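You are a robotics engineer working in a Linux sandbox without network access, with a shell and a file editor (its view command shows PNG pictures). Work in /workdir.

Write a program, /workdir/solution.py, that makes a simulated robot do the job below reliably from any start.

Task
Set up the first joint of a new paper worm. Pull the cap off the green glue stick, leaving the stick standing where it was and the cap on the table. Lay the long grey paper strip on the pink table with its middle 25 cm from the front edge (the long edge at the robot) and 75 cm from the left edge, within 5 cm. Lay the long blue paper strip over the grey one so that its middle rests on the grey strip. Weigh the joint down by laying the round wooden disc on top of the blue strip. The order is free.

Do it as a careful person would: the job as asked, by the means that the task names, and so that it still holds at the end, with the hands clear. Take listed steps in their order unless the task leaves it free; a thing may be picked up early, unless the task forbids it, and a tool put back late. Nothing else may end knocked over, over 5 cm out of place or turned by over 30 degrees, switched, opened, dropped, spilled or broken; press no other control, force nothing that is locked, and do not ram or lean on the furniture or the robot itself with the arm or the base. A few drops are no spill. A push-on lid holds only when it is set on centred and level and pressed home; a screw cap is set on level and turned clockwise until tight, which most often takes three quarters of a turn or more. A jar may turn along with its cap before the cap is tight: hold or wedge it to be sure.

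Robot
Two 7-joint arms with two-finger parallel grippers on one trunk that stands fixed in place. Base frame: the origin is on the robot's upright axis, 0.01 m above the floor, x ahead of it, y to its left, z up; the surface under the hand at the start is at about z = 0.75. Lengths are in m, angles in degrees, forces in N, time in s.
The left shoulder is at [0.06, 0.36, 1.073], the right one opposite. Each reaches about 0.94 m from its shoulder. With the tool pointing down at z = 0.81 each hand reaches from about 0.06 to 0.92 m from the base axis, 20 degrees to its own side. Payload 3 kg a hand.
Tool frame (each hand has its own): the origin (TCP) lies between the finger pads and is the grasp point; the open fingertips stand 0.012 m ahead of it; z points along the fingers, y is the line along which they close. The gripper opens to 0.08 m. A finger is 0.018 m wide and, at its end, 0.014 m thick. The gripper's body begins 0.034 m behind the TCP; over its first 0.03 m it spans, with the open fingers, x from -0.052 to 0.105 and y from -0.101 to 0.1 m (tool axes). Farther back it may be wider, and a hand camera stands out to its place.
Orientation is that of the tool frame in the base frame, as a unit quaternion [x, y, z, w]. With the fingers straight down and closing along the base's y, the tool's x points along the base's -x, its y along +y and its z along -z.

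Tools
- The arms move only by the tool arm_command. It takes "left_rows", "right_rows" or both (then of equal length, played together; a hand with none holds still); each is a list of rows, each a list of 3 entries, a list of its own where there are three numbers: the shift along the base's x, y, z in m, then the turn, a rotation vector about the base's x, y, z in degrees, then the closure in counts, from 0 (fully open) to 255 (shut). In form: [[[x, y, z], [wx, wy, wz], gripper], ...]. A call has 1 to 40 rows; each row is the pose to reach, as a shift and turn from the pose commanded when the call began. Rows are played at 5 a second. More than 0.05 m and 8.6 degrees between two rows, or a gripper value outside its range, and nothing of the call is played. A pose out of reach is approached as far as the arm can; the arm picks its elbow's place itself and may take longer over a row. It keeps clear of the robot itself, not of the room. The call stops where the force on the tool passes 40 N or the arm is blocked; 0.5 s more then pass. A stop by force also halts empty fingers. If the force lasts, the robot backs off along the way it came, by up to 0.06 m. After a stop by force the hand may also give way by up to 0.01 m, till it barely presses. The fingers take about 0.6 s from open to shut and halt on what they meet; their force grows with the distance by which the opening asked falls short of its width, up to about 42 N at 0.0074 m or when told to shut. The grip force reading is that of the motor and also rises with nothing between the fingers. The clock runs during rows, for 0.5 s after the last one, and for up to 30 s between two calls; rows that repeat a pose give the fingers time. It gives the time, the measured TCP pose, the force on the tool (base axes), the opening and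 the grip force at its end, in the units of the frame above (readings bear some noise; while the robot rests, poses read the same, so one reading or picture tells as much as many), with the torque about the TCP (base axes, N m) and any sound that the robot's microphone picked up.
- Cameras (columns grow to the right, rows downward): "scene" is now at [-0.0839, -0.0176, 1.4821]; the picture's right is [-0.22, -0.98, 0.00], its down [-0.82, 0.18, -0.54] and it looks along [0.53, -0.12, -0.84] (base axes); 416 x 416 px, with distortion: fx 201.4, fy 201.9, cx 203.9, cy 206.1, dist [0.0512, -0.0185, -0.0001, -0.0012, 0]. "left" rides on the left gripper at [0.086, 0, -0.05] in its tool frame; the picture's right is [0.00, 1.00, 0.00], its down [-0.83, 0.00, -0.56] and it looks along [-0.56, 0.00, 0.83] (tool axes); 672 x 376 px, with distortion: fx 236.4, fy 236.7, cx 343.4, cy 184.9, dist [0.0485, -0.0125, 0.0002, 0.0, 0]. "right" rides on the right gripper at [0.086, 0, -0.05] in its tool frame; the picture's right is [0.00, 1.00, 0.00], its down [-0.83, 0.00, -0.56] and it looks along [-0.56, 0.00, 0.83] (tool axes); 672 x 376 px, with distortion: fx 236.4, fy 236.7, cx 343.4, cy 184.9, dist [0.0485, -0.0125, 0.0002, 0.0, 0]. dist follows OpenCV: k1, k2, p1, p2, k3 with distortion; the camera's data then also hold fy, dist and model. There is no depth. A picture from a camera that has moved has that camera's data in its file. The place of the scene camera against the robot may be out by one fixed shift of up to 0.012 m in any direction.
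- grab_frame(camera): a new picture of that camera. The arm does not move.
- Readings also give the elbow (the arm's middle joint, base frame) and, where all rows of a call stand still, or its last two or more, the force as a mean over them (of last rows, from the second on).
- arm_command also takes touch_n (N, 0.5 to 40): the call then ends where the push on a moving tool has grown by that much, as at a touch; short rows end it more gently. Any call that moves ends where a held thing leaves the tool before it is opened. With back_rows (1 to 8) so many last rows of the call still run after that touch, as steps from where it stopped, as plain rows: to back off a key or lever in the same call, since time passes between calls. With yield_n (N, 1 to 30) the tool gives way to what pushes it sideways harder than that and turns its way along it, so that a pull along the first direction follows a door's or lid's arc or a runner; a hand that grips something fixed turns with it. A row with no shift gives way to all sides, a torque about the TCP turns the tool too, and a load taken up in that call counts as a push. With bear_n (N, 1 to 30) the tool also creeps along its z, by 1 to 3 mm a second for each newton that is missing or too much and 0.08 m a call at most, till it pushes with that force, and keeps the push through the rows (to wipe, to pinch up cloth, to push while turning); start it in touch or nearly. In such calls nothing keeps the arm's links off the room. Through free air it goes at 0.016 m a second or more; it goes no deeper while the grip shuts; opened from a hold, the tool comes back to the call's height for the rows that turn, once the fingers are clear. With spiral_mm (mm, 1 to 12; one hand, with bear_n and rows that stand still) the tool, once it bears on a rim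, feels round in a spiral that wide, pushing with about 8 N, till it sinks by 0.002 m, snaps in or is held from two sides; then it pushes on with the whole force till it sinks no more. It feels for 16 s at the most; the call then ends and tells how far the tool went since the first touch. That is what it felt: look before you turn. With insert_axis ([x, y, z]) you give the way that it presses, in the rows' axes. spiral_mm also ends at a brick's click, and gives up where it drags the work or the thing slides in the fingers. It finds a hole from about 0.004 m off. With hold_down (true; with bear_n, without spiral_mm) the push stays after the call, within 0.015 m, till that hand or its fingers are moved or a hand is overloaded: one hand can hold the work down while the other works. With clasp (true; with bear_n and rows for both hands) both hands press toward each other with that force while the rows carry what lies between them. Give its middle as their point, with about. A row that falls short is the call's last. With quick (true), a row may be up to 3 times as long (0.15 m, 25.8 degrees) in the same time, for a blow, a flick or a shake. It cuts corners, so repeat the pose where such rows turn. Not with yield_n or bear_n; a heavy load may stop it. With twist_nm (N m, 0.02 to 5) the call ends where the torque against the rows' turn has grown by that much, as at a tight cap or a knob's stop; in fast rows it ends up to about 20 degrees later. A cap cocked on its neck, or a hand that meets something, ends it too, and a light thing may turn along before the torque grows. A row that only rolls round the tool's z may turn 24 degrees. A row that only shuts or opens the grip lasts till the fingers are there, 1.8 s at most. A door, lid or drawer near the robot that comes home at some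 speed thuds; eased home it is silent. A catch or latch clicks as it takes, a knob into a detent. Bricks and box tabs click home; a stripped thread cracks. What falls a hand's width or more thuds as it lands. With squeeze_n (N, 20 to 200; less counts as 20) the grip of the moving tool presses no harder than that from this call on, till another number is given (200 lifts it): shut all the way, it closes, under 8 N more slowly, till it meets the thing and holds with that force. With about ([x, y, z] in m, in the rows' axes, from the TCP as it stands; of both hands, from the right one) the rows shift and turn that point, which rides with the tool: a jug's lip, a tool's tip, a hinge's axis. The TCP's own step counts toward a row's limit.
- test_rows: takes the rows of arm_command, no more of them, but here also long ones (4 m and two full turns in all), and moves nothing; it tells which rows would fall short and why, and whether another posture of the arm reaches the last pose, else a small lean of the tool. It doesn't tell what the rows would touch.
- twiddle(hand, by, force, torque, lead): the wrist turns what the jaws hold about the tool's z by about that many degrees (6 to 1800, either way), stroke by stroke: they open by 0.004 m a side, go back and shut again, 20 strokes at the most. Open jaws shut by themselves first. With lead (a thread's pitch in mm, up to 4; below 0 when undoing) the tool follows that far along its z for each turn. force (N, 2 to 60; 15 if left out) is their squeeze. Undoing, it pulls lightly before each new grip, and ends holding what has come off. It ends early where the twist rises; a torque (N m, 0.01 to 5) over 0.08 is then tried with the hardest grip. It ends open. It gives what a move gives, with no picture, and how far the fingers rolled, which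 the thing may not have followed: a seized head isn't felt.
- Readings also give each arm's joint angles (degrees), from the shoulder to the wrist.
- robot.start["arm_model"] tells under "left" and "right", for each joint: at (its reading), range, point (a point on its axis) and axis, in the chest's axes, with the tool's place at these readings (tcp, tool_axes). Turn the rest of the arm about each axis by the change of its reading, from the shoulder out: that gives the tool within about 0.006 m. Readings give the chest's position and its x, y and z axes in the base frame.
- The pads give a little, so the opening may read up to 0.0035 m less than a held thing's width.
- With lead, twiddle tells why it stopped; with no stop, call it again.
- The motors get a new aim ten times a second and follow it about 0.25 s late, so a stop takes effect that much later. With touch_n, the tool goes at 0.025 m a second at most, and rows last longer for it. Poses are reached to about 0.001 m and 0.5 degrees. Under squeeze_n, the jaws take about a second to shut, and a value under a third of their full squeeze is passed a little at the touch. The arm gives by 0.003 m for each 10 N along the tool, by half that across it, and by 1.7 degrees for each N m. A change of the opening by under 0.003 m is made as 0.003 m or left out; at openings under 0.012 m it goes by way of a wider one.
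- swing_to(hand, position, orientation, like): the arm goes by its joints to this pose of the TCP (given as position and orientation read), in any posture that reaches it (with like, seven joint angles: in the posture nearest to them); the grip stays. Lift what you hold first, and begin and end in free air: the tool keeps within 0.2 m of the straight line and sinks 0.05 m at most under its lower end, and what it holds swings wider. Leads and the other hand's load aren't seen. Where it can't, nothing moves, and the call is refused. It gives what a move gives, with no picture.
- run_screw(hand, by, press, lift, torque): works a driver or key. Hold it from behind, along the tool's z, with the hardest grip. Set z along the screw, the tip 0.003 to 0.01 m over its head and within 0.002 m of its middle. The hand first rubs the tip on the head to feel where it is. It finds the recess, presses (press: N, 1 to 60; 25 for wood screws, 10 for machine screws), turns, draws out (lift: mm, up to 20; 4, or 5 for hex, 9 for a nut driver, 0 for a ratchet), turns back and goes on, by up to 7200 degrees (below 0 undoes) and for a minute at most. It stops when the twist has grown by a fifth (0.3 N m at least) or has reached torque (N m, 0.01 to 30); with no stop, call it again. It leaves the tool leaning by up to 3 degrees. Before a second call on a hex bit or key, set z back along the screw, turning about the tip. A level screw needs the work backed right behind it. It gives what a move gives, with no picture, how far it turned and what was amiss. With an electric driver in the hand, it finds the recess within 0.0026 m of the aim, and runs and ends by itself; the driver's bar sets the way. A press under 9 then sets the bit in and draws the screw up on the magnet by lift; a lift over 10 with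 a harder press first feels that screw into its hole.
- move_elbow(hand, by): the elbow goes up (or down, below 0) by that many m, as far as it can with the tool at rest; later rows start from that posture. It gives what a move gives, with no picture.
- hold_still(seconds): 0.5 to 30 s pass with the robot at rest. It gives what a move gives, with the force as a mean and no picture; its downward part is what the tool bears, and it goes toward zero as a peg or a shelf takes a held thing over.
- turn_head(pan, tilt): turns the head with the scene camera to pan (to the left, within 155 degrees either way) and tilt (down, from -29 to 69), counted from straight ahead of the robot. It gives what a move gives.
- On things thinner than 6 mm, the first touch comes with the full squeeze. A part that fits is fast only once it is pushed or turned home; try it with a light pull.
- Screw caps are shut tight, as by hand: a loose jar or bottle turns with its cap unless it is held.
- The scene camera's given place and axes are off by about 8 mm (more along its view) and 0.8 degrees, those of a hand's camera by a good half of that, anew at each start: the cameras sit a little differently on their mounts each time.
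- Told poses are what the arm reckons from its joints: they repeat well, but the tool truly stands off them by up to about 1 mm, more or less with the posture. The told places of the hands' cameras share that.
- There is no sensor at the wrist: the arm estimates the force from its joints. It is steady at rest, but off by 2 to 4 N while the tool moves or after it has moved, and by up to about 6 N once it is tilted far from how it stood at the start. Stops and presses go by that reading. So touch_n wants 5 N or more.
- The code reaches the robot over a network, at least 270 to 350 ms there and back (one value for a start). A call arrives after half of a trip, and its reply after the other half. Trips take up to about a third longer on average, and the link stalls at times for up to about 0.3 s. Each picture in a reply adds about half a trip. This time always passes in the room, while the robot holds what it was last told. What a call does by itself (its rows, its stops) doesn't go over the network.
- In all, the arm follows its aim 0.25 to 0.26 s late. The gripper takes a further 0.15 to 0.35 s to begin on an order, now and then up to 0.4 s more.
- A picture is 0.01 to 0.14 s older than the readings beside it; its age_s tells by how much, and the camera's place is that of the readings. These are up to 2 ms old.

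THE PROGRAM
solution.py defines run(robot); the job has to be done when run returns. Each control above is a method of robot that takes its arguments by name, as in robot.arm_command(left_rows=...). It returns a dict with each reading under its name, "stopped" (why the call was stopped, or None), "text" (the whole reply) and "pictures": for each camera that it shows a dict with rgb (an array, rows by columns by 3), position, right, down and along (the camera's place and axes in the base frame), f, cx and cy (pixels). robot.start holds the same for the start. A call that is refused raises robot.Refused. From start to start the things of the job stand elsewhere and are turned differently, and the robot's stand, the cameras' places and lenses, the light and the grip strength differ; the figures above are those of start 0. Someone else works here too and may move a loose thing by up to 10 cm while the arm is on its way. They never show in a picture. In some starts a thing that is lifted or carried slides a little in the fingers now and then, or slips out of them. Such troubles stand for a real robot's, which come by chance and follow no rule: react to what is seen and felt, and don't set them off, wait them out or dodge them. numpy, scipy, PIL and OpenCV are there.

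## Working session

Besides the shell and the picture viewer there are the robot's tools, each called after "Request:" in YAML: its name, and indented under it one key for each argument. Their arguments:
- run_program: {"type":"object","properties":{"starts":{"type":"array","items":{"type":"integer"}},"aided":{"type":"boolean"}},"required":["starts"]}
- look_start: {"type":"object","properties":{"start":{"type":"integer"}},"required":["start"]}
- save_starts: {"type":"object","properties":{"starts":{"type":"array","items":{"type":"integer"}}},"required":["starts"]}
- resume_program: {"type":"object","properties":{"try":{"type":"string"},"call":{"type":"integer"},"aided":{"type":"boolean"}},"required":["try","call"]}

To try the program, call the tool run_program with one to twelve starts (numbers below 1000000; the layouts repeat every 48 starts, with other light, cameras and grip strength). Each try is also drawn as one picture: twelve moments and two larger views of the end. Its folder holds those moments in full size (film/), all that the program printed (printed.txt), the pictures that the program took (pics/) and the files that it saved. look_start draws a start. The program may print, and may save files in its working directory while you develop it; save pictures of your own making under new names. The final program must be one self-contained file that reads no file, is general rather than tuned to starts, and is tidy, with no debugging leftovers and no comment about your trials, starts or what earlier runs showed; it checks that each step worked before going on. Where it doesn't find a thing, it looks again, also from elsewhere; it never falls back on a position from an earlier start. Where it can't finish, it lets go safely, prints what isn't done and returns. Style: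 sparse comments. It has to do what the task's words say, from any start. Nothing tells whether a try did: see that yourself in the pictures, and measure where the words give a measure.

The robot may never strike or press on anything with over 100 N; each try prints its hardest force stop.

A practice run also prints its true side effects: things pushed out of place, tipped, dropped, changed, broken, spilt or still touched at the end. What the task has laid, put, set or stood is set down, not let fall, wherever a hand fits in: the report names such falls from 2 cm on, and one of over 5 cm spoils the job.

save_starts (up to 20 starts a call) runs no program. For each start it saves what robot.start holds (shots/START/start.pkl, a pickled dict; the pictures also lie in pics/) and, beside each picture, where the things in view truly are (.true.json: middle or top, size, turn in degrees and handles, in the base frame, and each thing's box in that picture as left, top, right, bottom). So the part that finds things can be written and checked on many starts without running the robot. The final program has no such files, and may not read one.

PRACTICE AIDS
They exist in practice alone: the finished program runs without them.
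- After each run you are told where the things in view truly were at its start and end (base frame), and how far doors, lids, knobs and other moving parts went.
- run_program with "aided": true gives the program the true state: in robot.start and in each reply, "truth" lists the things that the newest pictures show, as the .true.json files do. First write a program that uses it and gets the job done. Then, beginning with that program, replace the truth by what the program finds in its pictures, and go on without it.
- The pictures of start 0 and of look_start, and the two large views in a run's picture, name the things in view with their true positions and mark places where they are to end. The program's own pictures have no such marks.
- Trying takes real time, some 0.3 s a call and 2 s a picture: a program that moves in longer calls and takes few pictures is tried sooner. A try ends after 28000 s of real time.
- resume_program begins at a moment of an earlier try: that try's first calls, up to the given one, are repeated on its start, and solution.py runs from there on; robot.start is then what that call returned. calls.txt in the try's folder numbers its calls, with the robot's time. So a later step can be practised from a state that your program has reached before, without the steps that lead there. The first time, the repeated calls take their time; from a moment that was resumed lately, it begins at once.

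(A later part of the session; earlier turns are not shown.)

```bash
            turns = abs(nearest_turn(angle - grey[2], 0)) + abs(nearest_turn(wait[2] - blue[2], 0))
            cost = (length(wait[:2] - blue[:2]) + 0.001 * turns + 8 * max(0.035 - gap, 0) - stays
                    + 5 * max(arm.stretch(wait) - EASY_REACH, 0))
            if gap > 0.006 and arm.stretch(wait) < FULL_REACH:
                options.append((cost, stays, np.append(middle, angle), wait, Slide(arm, run[[0, -1]], strip_shape())))
        for _, stays, goal, wait, run in sorted(options, key=lambda option: option[0])[:12]:
            slides = [] if stays else [self.plan_slide("grey", goal, ["blue"])]
            self.things["grey"] = goal
            slides += [self.plan_slide("blue", wait, ["grey"]), run]
            self.things["grey"] = grey
            if all(slides):
                swept = [placed(slide.shape, along_route(slide.route)).reshape(-1, 2) for slide in slides]
                return None if stays else goal, wait, np.vstack(swept)
        raise Trouble("no room to cross the strips")

    def advance_joint(self):
        """Take the next step toward the weighted joint."""
        grey = self.things["grey"]
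        if self.grey_laid() and self.blue_laid():
            return self.move_disc(None)
        if self.lined_up():
            run = along_route([(*self.things["blue"][:2], grey[2]), grey])
            swept = placed(strip_shape(), run).reshape(-1, 2)
            if length(swept - self.things["disc"]).min() < 0.055:
                return self.clear_disc(swept)
            if self.grey_laid():
                return self.bridge()
            return self.slide("grey", np.append(self.table.goal, grey[2]), ["disc"])
        goal, wait, swept = self.plan_joint()
        if length(swept - self.things["disc"]).min() < 0.062:
            return self.clear_disc(swept)
        if goal is not None:
            return self.slide("grey", goal, ["blue", "disc"])
        return self.slide("blue", wait, ["grey", "disc"])

    # the disc

    def clear_disc(self, swept):
        """Move the disc out of the strips' way."""
        disc = self.things["disc"]
        spots = self.table.spots(disc, 180)
        spots = spots[(self.table.floor_gap(POINT_SHAPE, spots, ["grey", "blue"]) > 0.07)
                      & (self.table.air_gap(POINT_SHAPE, spots) > 0.14)
                      & (self.nearer_arm(disc).stretch(spots) < EASY_REACH - 0.05)]
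        for spot in spots:
            if length(swept - spot[:2]).min() > 0.1:
                return self.move_disc(spot[:2])
        raise Trouble("no place for the disc to wait")

    def grasp_yaw(self, arm, xy, yaws):
        """Of the given yaws, the one that leaves the open hand most room."""
        poses = np.column_stack([np.tile(xy, (len(yaws), 1)), yaws])
        air = self.table.air_gap(HAND_SHAPE, poses)
        floor = self.table.floor_gap(FINGER_SHAPE, poses, ["grey", "blue"])
        merit = 3 * np.minimum(air, 0.025) + np.minimum(floor, 0.015) - 6e-5 * np.abs(yaws - arm.easy_yaw(xy))
        if air[merit.argmax()] < 0.002:
            raise Trouble("no room for the hand")
        return yaws[merit.argmax()]

    def move_disc(self, spot):
        """Lay the disc on the given spot, or with none on the middle of the blue strip."""
        disc = self.things["disc"]
        arm = self.nearer_arm(disc, self.things["blue"] if spot is None else spot)
        yaws = arm.easy_yaw(disc) + np.arange(-130, 131, 5)
        self.hover(arm, (*disc, self.grasp_yaw(arm, disc, yaws)))
        if self.look(arm, "disc"):
            return
        disc, blue = self.things["disc"], self.things["blue"]
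        yaw = self.grasp_yaw(arm, disc, yaws)
        if spot is None:
            spot = blue[:2]
            last_yaw = nearest_turn(blue[2] + 45, np.clip(yaw, *(arm.easy_yaw(spot) + np.array([-40, 40]))), 90)
        else:
            last_yaw = np.clip(yaw, *(arm.easy_yaw(spot) + np.array([-80, 80])))
        route = self.table.route((*disc, yaw), (*spot, last_yaw))
        if route is None:
            raise Trouble("no free way for the disc")

        low, carry = self.z + TIP, self.z + TIP + CARRY_HEIGHT
        above = (*disc, carry, yaw, 90)
        arm.go((*disc, self.z + TRAVEL_HEIGHT, yaw, 90), above, above, step=0.03)
        seen = self.table.find(arm.view(), "disc")
        if seen is None or length(seen - disc) > 0.008:
            raise Trouble("the disc is not between the fingers")
        arm.go((*seen, carry - 0.005, yaw, 90))
        felt = arm.feel_down(low - 0.004)
        if arm.height > low + 0.004:
            raise Trouble("the fingers did not get down beside the disc")
        arm.go(arm.at_height((arm.height if felt else low) + 0.0006))
        if abs(arm.grip(0, 30) - 2 * DISC_RADIUS) > 0.006:
            raise Trouble("the disc was not caught")
        arm.go(arm.at_height(carry), step=0.005)
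        arm.go(*[(x, y, carry, angle, 90) for x, y, angle in route[1:]], step=0.02, turn=6)
        if arm.opening < 1.6 * DISC_RADIUS:
            raise Trouble("the disc slipped out")
        arm.feel_down(low - 0.003)
        arm.grip(OPEN - 0.008)
        self.rise(arm)
        self.look(arm, *(self.things if length(spot - blue[:2]) < 0.01 else ["disc"]))

    # the glue stick

    def stick_poses(self, yaw, lean):
        """Poses that hold the body (right hand) and the cap (left hand) from opposite sides."""
        body = np.array([*(self.stick - 0.002 * heading(yaw)), self.z + 0.048, yaw, 20])
        cap = np.array([*self.stick, self.z + CAP_GRIP_HEIGHT, yaw, 90 + lean])
        return body, cap

    @staticmethod
    def beside(pose, away, up):
        return pose + [*(away * heading(pose[3])), up, 0, 0]

    def plan_pull(self):
        for lean in (45, 52):
            for yaw in (110, 100, 120, 90, 130, 80, 140, 70):
                body, cap = self.stick_poses(yaw, lean)
                if (self.table.air_gap(PULL_SHAPE, (*self.stick, yaw)) > 0.005
                        and self.right.reaches(self.beside(body, -0.06, 0.1), self.beside(body, -0.05, 0.02), body)
                        and self.left.reaches(self.beside(cap, 0.06, 0.07), self.beside(cap, -0.005, 0))):
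                    return yaw, lean
        raise Trouble("the glue stick is not within reach of both hands")

    def cap_spot(self, yaw):
        spots = self.table.spots(self.stick + 0.11 * heading(yaw), yaw)
        good = ((self.table.floor_gap(CAP_SHAPE, spots) > 0.015) & (self.table.air_gap(LEANING_SHAPE, spots) > 0.015)
                & ((spots[:, :2] - self.stick) @ heading(yaw) > 0.08) & (self.left.stretch(spots) < FULL_REACH + 0.04))
        if not good.any():
            raise Trouble("no place for the cap")
        return spots[good][0, :2]

    def uncap(self):
        left, right = self.arms
        self.stick = find_stick(self.views, self.table.grid, self.z, self.table.holds)
        if self.stick is None:
            raise Trouble("not found: the glue stick")
        for arm in self.arms:
            self.park(arm)
        yaw, lean = self.plan_pull()
        spot = self.cap_spot(yaw)
        left.closure = right.closure = Arm.counts(0.06)
        for away, up in ((-0.06, 0.1), (-0.045, 0.02)):
            pose = self.beside(self.stick_poses(yaw, lean)[0], away, up)
            right.go(pose, pose, step=0.03)
            seen = fit_cap(right.view(), self.stick, self.z + CAPPED_HEIGHT)
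            if seen is None:
                raise Trouble("the capped glue stick is not where it was")
            self.stick = seen
        body, cap = self.stick_poses(yaw, lean)
        try:
            right.go(self.beside(body, -0.03, 0), body, step=0.008)
            if abs(right.grip(0) - 2 * STICK_RADIUS) > 0.005:
                raise Trouble("the glue stick was not caught")
            left.go(self.beside(cap, 0.07, 0.07), self.beside(cap, 0.04, 0))
            left.go(cap, step=0.008)
            self.pull(cap)
            self.set_cap_down(spot, yaw)
        finally:
            if length(left.pose[:2] - self.stick) < 0.06:
                if not self.uncapped:
                    left.grip(0.06)
                left.play(self.beside(left.pose, 0.07, 0), step=0.015)
            self.release_stick(body)

    def pull(self, cap):
        left = self.left
        if abs(left.grip(0) - 2 * CAP_RADIUS) > 0.005:
            raise Trouble("the cap was not caught")
        stopped = left.play(self.beside(cap, 0, 0.03), step=0.002)
        view = left.view()
        below = left.measured()[0] + np.append(STICK_RADIUS * heading(cap[3]), 0) - np.outer((0.019, 0.021, 0.023), UP)
        followed = view.sample(view.coloured("green"), below[None]).mean() > 0.5
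        if left.opening > 0.015 and (stopped or followed):
            left.play(cap, step=0.003, touch_n=25)
            raise Trouble("the cap did not come off")
        if left.opening < 0.015:
            left.grip(0.06)
            left.go(self.beside(left.pose, 0.07, 0), step=0.015)
            self.uncapped = fit_cap(self.right.view(), self.stick, self.z + CAPPED_HEIGHT) is None
            raise Trouble("the cap slipped out")
        self.uncapped = True

    def set_cap_down(self, spot, yaw):
        """Stand the cap on the table; the hand is tipped just enough for its camera to clear."""
        left = self.left
        tip = np.radians(left.pose[4] - CAP_DOWN_PITCH)
        under = (CAP_GRIP_HEIGHT - CAPPED_HEIGHT + CAP_HEIGHT) * np.cos(tip) + CAP_RADIUS * np.sin(tip)
        down = np.array([*spot, self.z + under + 0.0005, yaw, CAP_DOWN_PITCH])
        left.go(self.beside(left.pose, 0.05, 0), self.beside(down, 0, 0.05), self.beside(down, 0, 0.01),
                step=0.02, squeeze_n=20)
        if left.opening < 0.015:
            raise Trouble("the cap slipped out")
        left.feel_down(down[2])
        left.grip(0.03)
        left.grip(0.05)
        self.rise(left)
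        self.cap_down = True

    def release_stick(self, body):
        right = self.right
        if right.closure == 255 and right.opening > 0.015:
            right.feel_down(body[2] - 0.012)
        right.grip(0.03)
        right.grip(0.06)
        right.go(self.beside(right.pose, -0.03, 0.004), self.beside(body, -0.05, 0.02), step=0.01)
        right.go(self.beside(body, -0.06, 0.1))

    # the whole

    def open_points(self):
        known = self.table is not None and len(self.things) == 3
        checks = {"the cap is off the glue stick": self.uncapped,
                  "the cap is on the table": self.cap_down,
                  "the grey strip is in its place": known and self.grey_laid(),
                  "the blue strip's middle is on the grey one": known and self.blue_laid(),
                  "the disc is on the joint": known and self.disc_laid()}
        return [point for point, done in checks.items() if not done]

    def joint_done(self):
        return self.grey_laid() and self.blue_laid() and self.disc_laid()

    def persist(self, step, done, tries):
        """Repeat a step until it is done, looking round afresh after any trouble."""
        troubles = 0
        for _ in range(4 * tries):
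            if done() or troubles == tries:
                return
            try:
                step()
            except (Trouble, self.robot.Refused) as trouble:
                print("trouble:", trouble)
                self.let_go()
                self.survey(turn=troubles)
                troubles += 1

    def work(self):
        shots = self.survey(needed=())
        self.calibrate()
        self.survey(shots)
        self.persist(self.advance_joint, self.joint_done, 6)
        self.persist(self.uncap, lambda: self.uncapped, 4)
        self.survey()
        self.persist(self.advance_joint, self.joint_done, 3)


def run(robot):
    job = Job(robot)
    try:
        job.work()
    except (Trouble, robot.Refused) as trouble:
        print("giving up:", trouble)
    finally:
        job.let_go()
    undone = job.open_points()
    print("not done: " + "; ".join(undone) if undone else "done")
E
python3 - <<'E'
s=open('/workdir/dev/p1_view.py').read()
a=s.index('UP = np'); b=s.index('class Trouble')
s=s[:a]+'''UP = np.array([0.0, 0.0, 1.0])

FROM_FRONT, FROM_LEFT = 0.25, 0.75
ROUGH_TABLE_Z, TABLE_WIDTH, WORK_DEPTH = 0.75, 1.5, 0.8
TABLE_COLOUR = np.array([1.0, 0.62, 0.62])
STRIP_LENGTH = 0.297
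STRIP_WIDTH = {"grey": 0.030, "blue": 0.025}
DISC_RADIUS, DISC_HEIGHT = 0.030, 0.006
CAP_RADIUS, CAP_HEIGHT = 0.0118, 0.023
STICK_RADIUS, STICK_HEIGHT, CAPPED_HEIGHT = 0.011, 0.074, 0.085

OPEN, TIP = 0.08, 0.012
PAD = np.array([0.002, 0.045, 0.003])  # where an open finger's pad appears, in the tool frame
EASY_REACH, FULL_REACH = 0.73, 0.78  # level distance from the shoulder, fingers down
TRAVEL_HEIGHT, CARRY_HEIGHT = 0.14, 0.014
PRESS_DEPTH = 0.005  # the arm's give turns this into about 10 N
ARCH_OPENING = 0.072  # any tighter would crease the paper
RUN_UP = 0.185  # from the grey strip's middle to where the blue one is arched
CAP_GRIP_HEIGHT, CAP_DOWN_PITCH = 0.077, 122

SURVEY = (("left", (0.42, 0.30, 1.10, 270, 92)), ("right", (0.38, -0.18, 1.10, 180, 78)),
          ("right", (0.58, -0.42, 1.05, 110, 40)), ("left", (0.52, 0.17, 1.10, 180, 88)))

# outlines seen from above, as circles (toward the hand's camera, aside, radius)
POINT_SHAPE = np.zeros((1, 3))
FINGER_SHAPE = np.array([(0, -0.047, 0.011), (0, 0.047, 0.011)])
HAND_SHAPE = np.array([(0, y, 0.03) for y in np.linspace(-0.08, 0.08, 7)]
                      + [(-0.035, 0, 0.022), (0.055, 0, 0.015), (0.088, 0, 0.02)])
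LEANING_SHAPE = HAND_SHAPE + [0.02, 0, 0.005]
CAP_SHAPE = np.array([(0, 0, 0.04), (0.06, 0, 0.02), (0.11, 0, 0.025)])
PULL_SHAPE = np.array([(-0.06, y, 0.03) for y in (-0.08, -0.04, 0.04, 0.08)] + [(-0.12, 0, 0.04), (0.12, 0, 0.02)])


'''+s[b:]
s=s.replace('''did not work out."""
''','''did not work out."""


Slide = namedtuple("Slide", "arm route shape")
''').replace('from dataclasses import dataclass','from collections import namedtuple')
open('/workdir/dev/p1_view.py','w').write(s)
E
cat > dev/p9_dev.py <<'E'


# ---- dev wrapper
_run = run
class _Spy:
    def __init__(s, r):
        s.r = r; s.start = r.start; s.Refused = r.Refused; s.f = open('log.txt', 'w'); s.n = 0; s.last = {}; s.calls = []
    def __getattr__(s, n):
        def call(**k):
            import traceback
            o = getattr(s.r, n)(**k); s.n += 1
            h = 'left' if 'left_rows' in k or k.get('camera') == 'left' else 'right'
            st = '/'.join(f.name for f in traceback.extract_stack()[:-1] if f.filename.endswith('solution.py') and f.name not in ('run', 'work', 'persist', 'play', 'advance_joint'))
            print(s.n, o.get('time_s'), st, h[0], o.get(h + '_position'), o.get(h + '_contact_force'), o.get(h + '_opening'), (o.get('stopped') or '')[:70], o['text'][:200] if n == 'test_rows' else '', file=s.f)
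            s.calls.append((n, k, o))
            for t in o.get('truth', []):
                nm = t['name']
                if nm == 'paper strip':
                    c = np.array(t['own_corners']); nm = 'grey' if np.sort(length(c - np.roll(c, 1, 0)))[:2].sum() > 0.055 else 'blue'
                elif nm not in ('wooden disc', 'glue cap', 'glue stick'): continue
                v = np.array([*t['centre'], t.get('top_z', 0)])
                if nm not in s.last or length(v - s.last[nm]) > 0.0025:
                    s.last[nm] = v; print('      TRUE', nm, t['centre'], t.get('top_z', t.get('tilt')), file=s.f)
            s.f.flush()
            return o
        return call
def run(robot):
    import pickle, builtins
    spy = _Spy(robot)
    def p(*a, **k):
        builtins.print(*a, **k)
        if 'file' not in k: builtins.print('  >>', *a, file=spy.f)
    globals()['print'] = p
    try: _run(spy)
    finally: pickle.dump((robot.start, spy.calls), open('calls.pkl', 'wb'))
E
cat > dev/build.sh <<'E'
cd /workdir; if [ "$1" = final ]; then cat dev/p1_view.py dev/p2_job.py > solution.py; else cat dev/p1_view.py dev/p2_job.py dev/p9_dev.py $1 > solution.py; fi; python3 -m py_compile solution.py
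E
sh dev/build.sh
```

```text
(0, 0.044, 0.003) [1.8,0.2,0.2,-0.4,0.5,-1.1,-1.6,1.5] [0.7,0.9,0.4,1.2,0.4,1.,1.2,1.3] [-0.9,1.1,3.3]
(0.001, 0.045, 0.002) [0.2,0.2,-0.3,1.,-0.2,1.1,-2.1,-0.1] [0.7,0.9,0.4,1.2,0.4,1.1,1.3,1.3] [-0.9,-0.1,-0.1]
(0.002, 0.045, 0.003) [-1.4,0.2,-0.8,2.5,-0.8,2.8,-2.6,-1.6] [0.7,0.9,0.4,1.3,0.4,1.1,1.3,1.3] [-0.9,-1.5,0.2]
(0.002, 0.0455, 0.002) [-1.4,0.2,-0.8,2.4,-0.9,3.,-2.6,-1.6] [0.7,0.9,0.4,1.2,0.5,1.1,1.3,1.3] [-0.9,-1.4,-1.7]
```

Request:
run_program:
  starts: [1]
  aided: true

```text
start 1: the program ran to its end; ended at 403 s after 208 calls; force stops 1, the hardest at 40 N; side effects: none; picture: runs/011_start1/film.png
truly, at the start (base frame, m): glue stick middle [0.661, -0.274, 0.809], turned -95.0 degrees; paper strip middle [0.795, 0.169, 0.767], its own corners [[0.938, 0.127, 0.767], [0.664, 0.239, 0.77], [0.654, 0.211, 0.77], [0.927, 0.1, 0.767]], 100% lying open; pink craft table top [0.717, 0.043, 0.766], turned -95.0 degrees; paper strip middle [0.722, -0.104, 0.767], its own corners [[0.824, 0.006, 0.767], [0.604, -0.195, 0.767], [0.621, -0.215, 0.767], [0.84, -0.013, 0.767]], 100% lying open; wooden disc middle [0.305, -0.159, 0.769], turned 122.0 degrees; glue cap middle [0.661, -0.274, 0.84], turned -95.0 degrees; paper circle middle [0.589, -0.348, 0.766], its own corners [[0.572, -0.328, 0.766], [0.569, -0.366, 0.766], [0.607, -0.369, 0.766], [0.61, -0.331, 0.766]], 100% lying open; glue stick knob middle [0.661, -0.274, 0.772], turned to -0.0 degrees (shut 0.0, open 360.0); paper slip middle [0.569, -0.467, 0.766], its own corners [[0.533, -0.414, 0.766], [0.532, -0.519, 0.766], [0.606, -0.52, 0.766], [0.607, -0.415, 0.766]], 100% lying open; mixing dish middle [0.704, -0.478, 0.777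], turned -95.0 degrees; jar cap middle [0.822, -0.128, 0.801], turned -95.0 degrees; paint brush middle [0.786, -0.35, 0.77], turned -13.0 degrees; jar cap middle [0.8, -0.181, 0.801], turned -95.0 degrees; paint brush middle [0.778, -0.388, 0.77], turned -1.0 degrees; jar cap middle [0.794, -0.151, 0.801], turned -95.0 degrees; paint jar middle [0.822, -0.128, 0.786], turned -95.0 degrees
truly, at the end (base frame, m): glue stick middle [0.661, -0.274, 0.809], turned -95.0 degrees; paper strip middle [0.514, 0.048, 0.767], its own corners [[0.644, -0.023, 0.767], [0.401, 0.145, 0.769], [0.384, 0.12, 0.769], [0.628, -0.048, 0.767]], 100% lying open; pink craft table top [0.717, 0.043, 0.766], turned -95.0 degrees; paper strip middle [0.671, -0.055, 0.767], its own corners [[0.745, 0.076, 0.767], [0.577, -0.17, 0.767], [0.598, -0.185, 0.767], [0.766, 0.061, 0.768]], 100% lying open; wooden disc middle [0.305, -0.159, 0.769], turned 122.0 degrees; glue middle [0.661, -0.274, 0.813], slid to 0.0 (shut 0.0, open 0.004); paper circle middle [0.589, -0.348, 0.766], its own corners [[0.572, -0.328, 0.766], [0.569, -0.366, 0.766], [0.607, -0.369, 0.766], [0.61, -0.331, 0.766]], 100% lying open; glue stick knob middle [0.661, -0.274, 0.772], turned to 0.0 degrees (shut 0.0, open 360.0); paper slip middle [0.569, -0.467, 0.766], its own corners [[0.533, -0.414, 0.766], [0.532, -0.519, 0.766], [0.606, -0.52, 0.766], [0.607, -0.415, 0.766]], 100% lying open; mixing dish middle [0.704, -0.478, 0.777], turned -95.0 degrees; glue cap middle [0.553, -0.23, 0.778], turned -95.0 degrees; paint brush middle [0.778, -0.388, 0.77], turned -1.0 degrees; paint brush middle [0.786, -0.35, 0.77], turned -13.0 degrees; jar cap middle [0.8, -0.181, 0.801], turned -95.0 degrees; paint jar middle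 [0.8, -0.181, 0.786], turned -95.0 degrees; jar cap middle [0.794, -0.151, 0.801], turned -95.0 degrees
truly, parts that move: glue stick knob turns from 0 (shut) to 360 (open) degrees: -0 at the start, -0 to -0 on the way, 0 at the end; peg's sprung half turns from 0 (shut) to 14 (open) degrees: -0 at the start, -0 to -0 on the way, -0 at the end; peg's sprung half turns from 0 (shut) to 14 (open) degrees: -0 at the start, -0 to -0 on the way, -0 at the end; stapler head turns from 4 (shut) to 0 (open) degrees: 4 at the start, 4 to 4 on the way, 4 at the end; peg's sprung half turns from 0 (shut) to 14 (open) degrees: -0 at the start, -0 to -0 on the way, -0 at the end; glue slides from 0 (shut) to 4 (open) mm: 0 at the start, 0 to 0 on the way, 0 at the end
trouble: lost sight of: grey
trouble: lost sight of: grey
trouble: lost sight of: grey
trouble: lost sight of: grey
trouble: lost sight of: grey
trouble: lost sight of: grey
trouble: not found: the glue stick
trouble: the glue stick is not within reach of both hands
trouble: lost sight of: grey
trouble: lost sight of: grey
trouble: lost sight of: grey
not done: the blue strip's middle is on the grey one; the disc is on the joint
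```

```bash
cd /workdir && cat dev/p1_view.py
```

```text
"""First joint of a paper worm: cross two paper strips, weigh them down, uncap the glue stick.

The strips are slid under the fingertips so that they stay uncreased; the blue one is raised
into a low arch that passes over the grey one's end and is let down on its middle.
"""
from collections import namedtuple
from functools import cached_property

import cv2
import numpy as np
from scipy import ndimage
from scipy.optimize import least_squares
from scipy.spatial.transform import Rotation

UP = np.array([0.0, 0.0, 1.0])

FROM_FRONT, FROM_LEFT = 0.25, 0.75
ROUGH_TABLE_Z, TABLE_WIDTH, WORK_DEPTH = 0.75, 1.5, 0.8
TABLE_COLOUR = np.array([1.0, 0.62, 0.62])
STRIP_LENGTH = 0.297
STRIP_WIDTH = {"grey": 0.030, "blue": 0.025}
DISC_RADIUS, DISC_HEIGHT = 0.030, 0.006
CAP_RADIUS, CAP_HEIGHT = 0.0118, 0.023
STICK_RADIUS, STICK_HEIGHT, CAPPED_HEIGHT = 0.011, 0.074, 0.085

OPEN, TIP = 0.08, 0.012
PAD = np.array([0.002, 0.045, 0.003])  # where an open finger's pad appears, in the tool frame
EASY_REACH, FULL_REACH = 0.73, 0.78  # level distance from the shoulder, fingers down
TRAVEL_HEIGHT, CARRY_HEIGHT = 0.14, 0.014
PRESS_DEPTH = 0.005  # the arm's give turns this into about 10 N
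ARCH_OPENING = 0.072  # any tighter would crease the paper
RUN_UP = 0.185  # from the grey strip's middle to where the blue one is arched
CAP_GRIP_HEIGHT, CAP_DOWN_PITCH = 0.077, 122

SURVEY = (("left", (0.42, 0.30, 1.10, 270, 92)), ("right", (0.38, -0.18, 1.10, 180, 78)),
          ("right", (0.58, -0.42, 1.05, 110, 40)), ("left", (0.52, 0.17, 1.10, 180, 88)))

# outlines seen from above, as circles (toward the hand's camera, aside, radius)
POINT_SHAPE = np.zeros((1, 3))
FINGER_SHAPE = np.array([(0, -0.047, 0.011), (0, 0.047, 0.011)])
HAND_SHAPE = np.array([(0, y, 0.03) for y in np.linspace(-0.08, 0.08, 7)]
                      + [(-0.035, 0, 0.022), (0.055, 0, 0.015), (0.088, 0, 0.02)])
LEANING_SHAPE = HAND_SHAPE + [0.02, 0, 0.005]
CAP_SHAPE = np.array([(0, 0, 0.04), (0.06, 0, 0.02), (0.11, 0, 0.025)])
PULL_SHAPE = np.array([(-0.06, y, 0.03) for y in (-0.08, -0.04, 0.04, 0.08)] + [(-0.12, 0, 0.04), (0.12, 0, 0.02)])


class Trouble(Exception):
    """A step did not work out."""


Slide = namedtuple("Slide", "arm route shape")


# ---------------------------------------------------------------- geometry

def heading(angle):
    a = np.radians(angle)
    return np.stack([np.cos(a), np.sin(a)], -1)


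def bearing(v):
    return float(np.degrees(np.arctan2(v[1], v[0])))


def nearest_turn(angle, to, period=180):
    return to + (angle - to + period / 2) % period - period / 2


def length(v):
    return np.linalg.norm(v, axis=-1)


def tool_axes(yaw, pitch=90):
    """Fingers down with the camera toward yaw; a lower pitch swings the fingers toward yaw."""
    out, p = np.append(heading(yaw), 0), np.radians(pitch)
    x, z = out * np.sin(p) + UP * np.cos(p), out * np.cos(p) - UP * np.sin(p)
    return np.column_stack([x, np.cross(z, x), z])


class Grid:
    """Square cells over a part of the table."""

    def __init__(self, low, high, step):
        self.low, self.step = np.array(low, float), step
        axes = [np.arange(a, b, step) for a, b in zip(low, high)]
        self.xy = np.stack(np.meshgrid(*axes, indexing="ij"), -1)

    def read(self, field, xy):
        cells = np.moveaxis((xy - self.low) / self.step, -1, 0)
        return ndimage.map_coordinates(field, cells, order=1, cval=0)

    def distance(self, free):
        return ndimage.distance_transform_edt(free) * self.step


def lifted(xy, z):
    xy = np.asarray(xy, float)
    return np.concatenate([xy, np.full(xy.shape[:-1] + (1,), z)], -1)


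# ---------------------------------------------------------------- pictures

def disk(radius):
    return cv2.getStructuringElement(cv2.MORPH_ELLIPSE, (2 * radius + 1,) * 2)


def morph(mask, operation, radius):
    return cv2.morphologyEx(mask.astype(np.uint8), operation, disk(radius)) > 0


def blobs(mask, least):
    """The connected parts of a mask with at least so many pixels, largest first."""
    _, labels, stats, _ = cv2.connectedComponentsWithStats(mask.astype(np.uint8), connectivity=4)
    areas = stats[1:, cv2.CC_STAT_AREA]
    return [labels == i + 1 for i in np.argsort(-areas) if areas[i] >= least]


class View:
    """A picture with its camera model; colours are judged against the table's own."""

    def __init__(self, picture, shift=(0, 0, 0)):
        self.rgb = cv2.GaussianBlur(np.asarray(picture["rgb"], np.float32), (0, 0), 0.8)
        self.axes = np.array([picture[k] for k in ("right", "down", "along")], float)
        self.origin = np.array(picture["position"], float) + np.asarray(shift) @ self.axes
        self.focal = np.array([picture["f"], picture.get("fy", picture["f"])], float)
        self.centre = np.array([picture["cx"], picture["cy"]], float)
        self.dist = np.array(picture.get("dist", np.zeros(5)), float)
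        self.clear = np.ones(self.rgb.shape[:2], bool)

    def hide_fingers(self, position, axes, opening):
        hidden = np.zeros(self.clear.shape, np.uint8)
        outline = ((-0.002, 0.013), (0.016, 0.013), (0.031, -0.03), (0.031, -0.045), (0, -0.045))
        for side in (-1, 1):
            corners = np.array([(x, side * (opening / 2 + y), z) for x in (-0.011, 0.011) for y, z in outline])
            pixels = self.project(position + corners @ axes.T).astype(np.int32)
            cv2.fillConvexPoly(hidden, cv2.convexHull(pixels), 1)
        self.clear = hidden == 0

    def project(self, points):
        p = (points - self.origin) @ self.axes.T
        x, y = np.moveaxis(p[..., :2] / np.maximum(p[..., 2:], 1e-3), -1, 0)
        k1, k2, p1, p2, k3 = self.dist
        r = np.minimum(x * x + y * y, 4)
        bent = np.stack([x * k + 2 * p1 * x * y + p2 * (r + 2 * x * x),
                         y * k + 2 * p2 * x * y + p1 * (r + 2 * y * y)], -1)
        return np.clip(bent * self.focal + self.centre, -5000, 5000)

    def rays(self, pixels):
        bent = (np.asarray(pixels, float).reshape(-1, 1, 2) - self.centre) / self.focal
        return lifted(cv2.undistortPoints(bent, np.eye(3), self.dist)[:, 0], 1) @ self.axes

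    def on_plane(self, pixels, z):
        rays = self.rays(pixels)
        return self.origin[:2] + rays[:, :2] * (z - self.origin[2]) / np.minimum(rays[:, 2:], -1e-3)

    def sample(self, image, points):
        return cv2.remap(image.astype(np.float32), self.project(points).astype(np.float32),
                         None, cv2.INTER_LINEAR)

    @cached_property
    def hsv(self):
        """Hue, saturation and value, balanced so that the table has hue 0 and value 1."""
        hue, saturation, value = cv2.split(cv2.cvtColor(self.rgb / 255, cv2.COLOR_RGB2HSV))
        likely = self.clear & ((hue < 30) | (hue > 305)) & (saturation > 0.2) & (value > 0.2)
        pink = np.median(self.rgb[likely], axis=0) if likely.sum() > 100 else 200 * TABLE_COLOUR
        balanced = (self.rgb * TABLE_COLOUR / pink).astype(np.float32)
        hue, saturation, value = cv2.split(cv2.cvtColor(balanced, cv2.COLOR_RGB2HSV))
        return nearest_turn(hue, 100, 360), saturation, value

    @cached_property
    def table(self):
        """Bare table: the wide, smooth area that is pink, or bleached by the lamp."""
        hue, saturation, value = self.hsv
        smooth = np.log(cv2.GaussianBlur(self.rgb, (0, 0), 1.0) + 30)
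        slope = np.hypot(cv2.Sobel(smooth, -1, 1, 0), cv2.Sobel(smooth, -1, 0, 1)).max(2) / 8
        pink = (hue > -45) & (hue < 17) & (saturation > 0.22) & (saturation < 0.62) & (value > 0.3)
        bleached = (value > 0.98) & (saturation < 0.28)
        allowed = (pink | bleached) & self.clear
        parts = blobs(morph(allowed & (slope < 0.028), cv2.MORPH_OPEN, 2), 1000)
        parts = [part for part in parts if pink[part].mean() > 0.3]
        mask = np.zeros(pink.shape, bool)
        for part in parts:
            if part.sum() > 0.4 * parts[0].sum():
                mask |= part
        return ndimage.binary_dilation(mask, iterations=3, mask=allowed)

    def coloured(self, name):
        hue, saturation, value = self.hsv
        if name == "blue":
            mask = (hue > 190) & (hue < 245) & (saturation > 0.45)
        elif name == "green":
            mask = (hue > 75) & (hue < 195) & (saturation > 0.1) & (saturation < 0.8)
        elif name == "wood":
            mask = (hue > 17) & (hue < 62) & (saturation > 0.15) & (saturation < 0.66) & (value > 0.5)
        else:
            around = cv2.blur(cv2.morphologyEx(value, cv2.MORPH_CLOSE, np.ones((61, 61))), (9, 9))
            mask = (saturation < np.where((hue < -25) | (hue > 245), 0.4, 0.25)) & (value < 0.82 * around)
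        return morph(mask & self.clear, cv2.MORPH_OPEN, 1)

    def outlines(self, mask, z, least=30):
        """The outlines of a mask's parts, dropped onto the plane at height z."""
        contours, _ = cv2.findContours(mask.astype(np.uint8), cv2.RETR_LIST, cv2.CHAIN_APPROX_NONE)
        return [self.on_plane(c[:, 0], z) for c in contours if cv2.contourArea(c) >= least]

    def sees(self, points):
        return bool(self.sample(self.clear, np.reshape(points, (1, -1, 3))).min() > 0.9)


def camera_shift(view, position, axes):
    """How far a hand camera sits off its told place, from where the open pads appear."""
    red = view.rgb[..., 0]
    normal, target = np.zeros((3, 3)), np.zeros(3)
    for side in (-1, 1):
        pad = position + axes @ (PAD * [1, side, 1])
        window = np.zeros(red.shape, np.uint8)
        cv2.circle(window, tuple(int(c) for c in view.project(pad)), 70, 1, -1)
        dark, bright = np.percentile(red[window > 0], [7, 45])
        parts = blobs(morph((red < (dark + bright) / 2) & (window > 0), cv2.MORPH_OPEN, 6), 1200)
        if not parts or parts[0].sum() > 4000:
            return None
        rows, columns = np.nonzero(parts[0])
        hull = cv2.moments(cv2.convexHull(np.column_stack([columns, rows]).astype(np.int32)))
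        ray = view.rays([hull["m10"] / hull["m00"], hull["m01"] / hull["m00"]])[0]
        across = np.eye(3) - np.outer(ray, ray) / (ray @ ray)
        normal += across
        target += across @ (pad - view.origin)
    shift = view.axes @ np.linalg.solve(normal, target)
    return shift if length(shift) < 0.018 else None


# ---------------------------------------------------------------- finding things

def find_strip(view, name, z, on_table):
    """(x, y, angle) of a strip whose two ends are in view; its middle may be covered."""
    width = STRIP_WIDTH[name]
    pieces = []
    for outline in view.outlines(view.coloured(name), z + 0.001):
        outline = outline.astype(np.float32)
        short, long = sorted(cv2.minAreaRect(outline)[1])
        if abs(short - width) < 0.014 and long > 0.04 and cv2.contourArea(outline) > 0.6 * short * long:
            pieces.append(outline)
    for i, first in enumerate(pieces):
        for second in pieces[i:]:
            points = np.vstack([first, second])
            centre, (a, b), angle = cv2.minAreaRect(points)
            angle += 0 if a > b else 90
            ends = centre + np.outer([-1, 1], heading(angle)) * (max(a, b) / 2 + 0.004)
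            fits = abs(max(a, b) - STRIP_LENGTH) < 0.025 and min(a, b) < width + 0.016
            if fits and view.sees(lifted(ends, z)) and on_table(np.array(centre)):
                return np.array([*centre, angle])
    return None


def find_disc(view, z, on_table):
    best, most = None, 0.55
    for outline in view.outlines(view.coloured("wood"), z + DISC_HEIGHT / 2):
        if cv2.contourArea(outline.astype(np.float32)) < 0.0015 or not on_table(outline).any():
            continue
        seeds = outline[::len(outline) // 24 + 1, None] + DISC_RADIUS * heading(np.arange(0, 360, 10))
        seeds = seeds.reshape(-1, 2)
        votes = (np.abs(length(outline[::len(outline) // 200 + 1] - seeds[:, None]) - DISC_RADIUS) < 0.003).sum(1)
        *centre, radius = least_squares(lambda c: length(outline - c[:2]) - c[2],
                                        [*seeds[votes.argmax()], DISC_RADIUS], loss="cauchy", f_scale=0.002).x
        centre = np.array(centre)
        rim = centre + radius * heading(np.arange(0, 360, 10))
        inside = view.sample(view.coloured("wood"), lifted((rim + centre) / 2, z + DISC_HEIGHT)[None])
        share = np.mean(length(rim[:, None] - outline).min(1) < 0.0035)
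        if abs(radius - DISC_RADIUS) < 0.0045 and inside.mean() > 0.6 and share > most and on_table(centre):
            best, most = centre, share
    return best


def find_stick(views, grid, z, on_table):
    """Where the views agree on something green, slim and upright."""
    score = np.zeros(grid.xy.shape[:2])
    for view in views:
        green = view.coloured("green")
        toward = view.origin[:2] - grid.xy
        skin = grid.xy + STICK_RADIUS * toward / (length(toward)[..., None] + 1e-6)
        foot, top = (np.mean([view.sample(green, lifted(skin, z + h)) for h in heights], axis=0)
                     for heights in ((0.005, 0.016, 0.024), (0.056, 0.068, 0.08)))
        score += (0.4 * foot + 0.6 * top) * (1 - view.sample(view.table, lifted(grid.xy, z + 0.04)))
    score = cv2.blur(score, (3, 3)) * on_table(grid.xy)
    return grid.xy[np.unravel_index(score.argmax(), score.shape)] if score.max() > 1.2 else None


def fit_cap(view, guess, top):
    """Centre of the upright cap near the guess, from the free side of its upper rim."""
    ring = heading(np.arange(0, 360, 15))
    green, centre = view.coloured("green"), np.array(guess)

    def rim(xy, z, radius=CAP_RADIUS):
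        return view.project(lifted(xy + radius * ring, z))

    for margin in (0.015, 0.004):
        window = np.zeros(green.shape, np.uint8)
        cv2.fillConvexPoly(window, rim(centre, top, CAP_RADIUS + margin).astype(np.int32), 1)
        parts = blobs(green & (window > 0), 80)
        if not parts:
            return None
        free = ring[ring @ (rim(centre, top) - rim(centre, top - 0.01)).mean(0) > -0.5]
        extent = (np.argwhere(parts[0])[:, ::-1] @ free.T).max(0) + 1.5
        fit = least_squares(lambda c: (rim(c, top) @ free.T).max(0) - extent, centre, loss="soft_l1", x_scale=0.001)
        centre = fit.x
    pixel = length(lifted(centre, top) - view.origin) / view.focal[0]
    filled = view.sample(green, lifted(centre + CAP_RADIUS / 2 * ring, top)[None]).mean()
    return centre if filled > 0.7 and np.abs(fit.fun).mean() * pixel < 0.0015 else None


def find_edges(views, z):
    """The table's front left corner and its directions to the back and to the right."""
    rims = []
    for view in views:
        inner = ndimage.binary_erosion(view.clear, iterations=4)
        top = ndimage.binary_fill_holes(view.table)
        pixels = np.argwhere(top & ~morph(top, cv2.MORPH_ERODE, 1) & inner)[:, ::-1]
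        if len(pixels):
            rims.append(view.on_plane(pixels, z))
    if not rims:
        return None
    rim = np.unique(np.round(np.vstack(rims) / 0.004), axis=0) * 0.004

    def bare(points):
        return np.max([view.sample(view.table, lifted(points, z)[None]) for view in views], axis=0).mean()

    def best_line(points, outward):
        offsets = points @ outward
        levels = np.arange(-1.5, 1.5, 0.003)
        counts = ndimage.uniform_filter1d(np.histogram(offsets, levels)[0] * 5.0, 5)
        for i in np.argsort(-counts)[:25]:
            on = points[np.abs(offsets - levels[i]) < 0.009]
            if len(on) > 30 and bare(on + 0.04 * outward) < 0.3 and bare(on - 0.03 * outward) > 0.6:
                return on
        return points[:0]

    angles = np.arange(-25, 25.1, 0.5)
    sharpness = [(np.histogram(rim @ heading(a), np.arange(0, 0.7, 0.008))[0] ** 2.0).sum() for a in angles]
    front = best_line(rim, -heading(angles[np.argmax(sharpness)]))
    if len(front) < 100:
        return None
    back = np.linalg.svd(front - front.mean(0), full_matrices=False)[2][1]
    back *= np.sign(back[0])
    right = np.array([back[1], -back[0]])
    depth = (rim - front.mean(0)) @ back
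    side = best_line(rim[(depth > 0.015) & (depth < 0.6) & (rim @ right < np.percentile(front @ right, 10))], -right)
    if not len(side):
        return None
    return back * (front @ back).mean() + right * (side @ right).mean(), back, right
```

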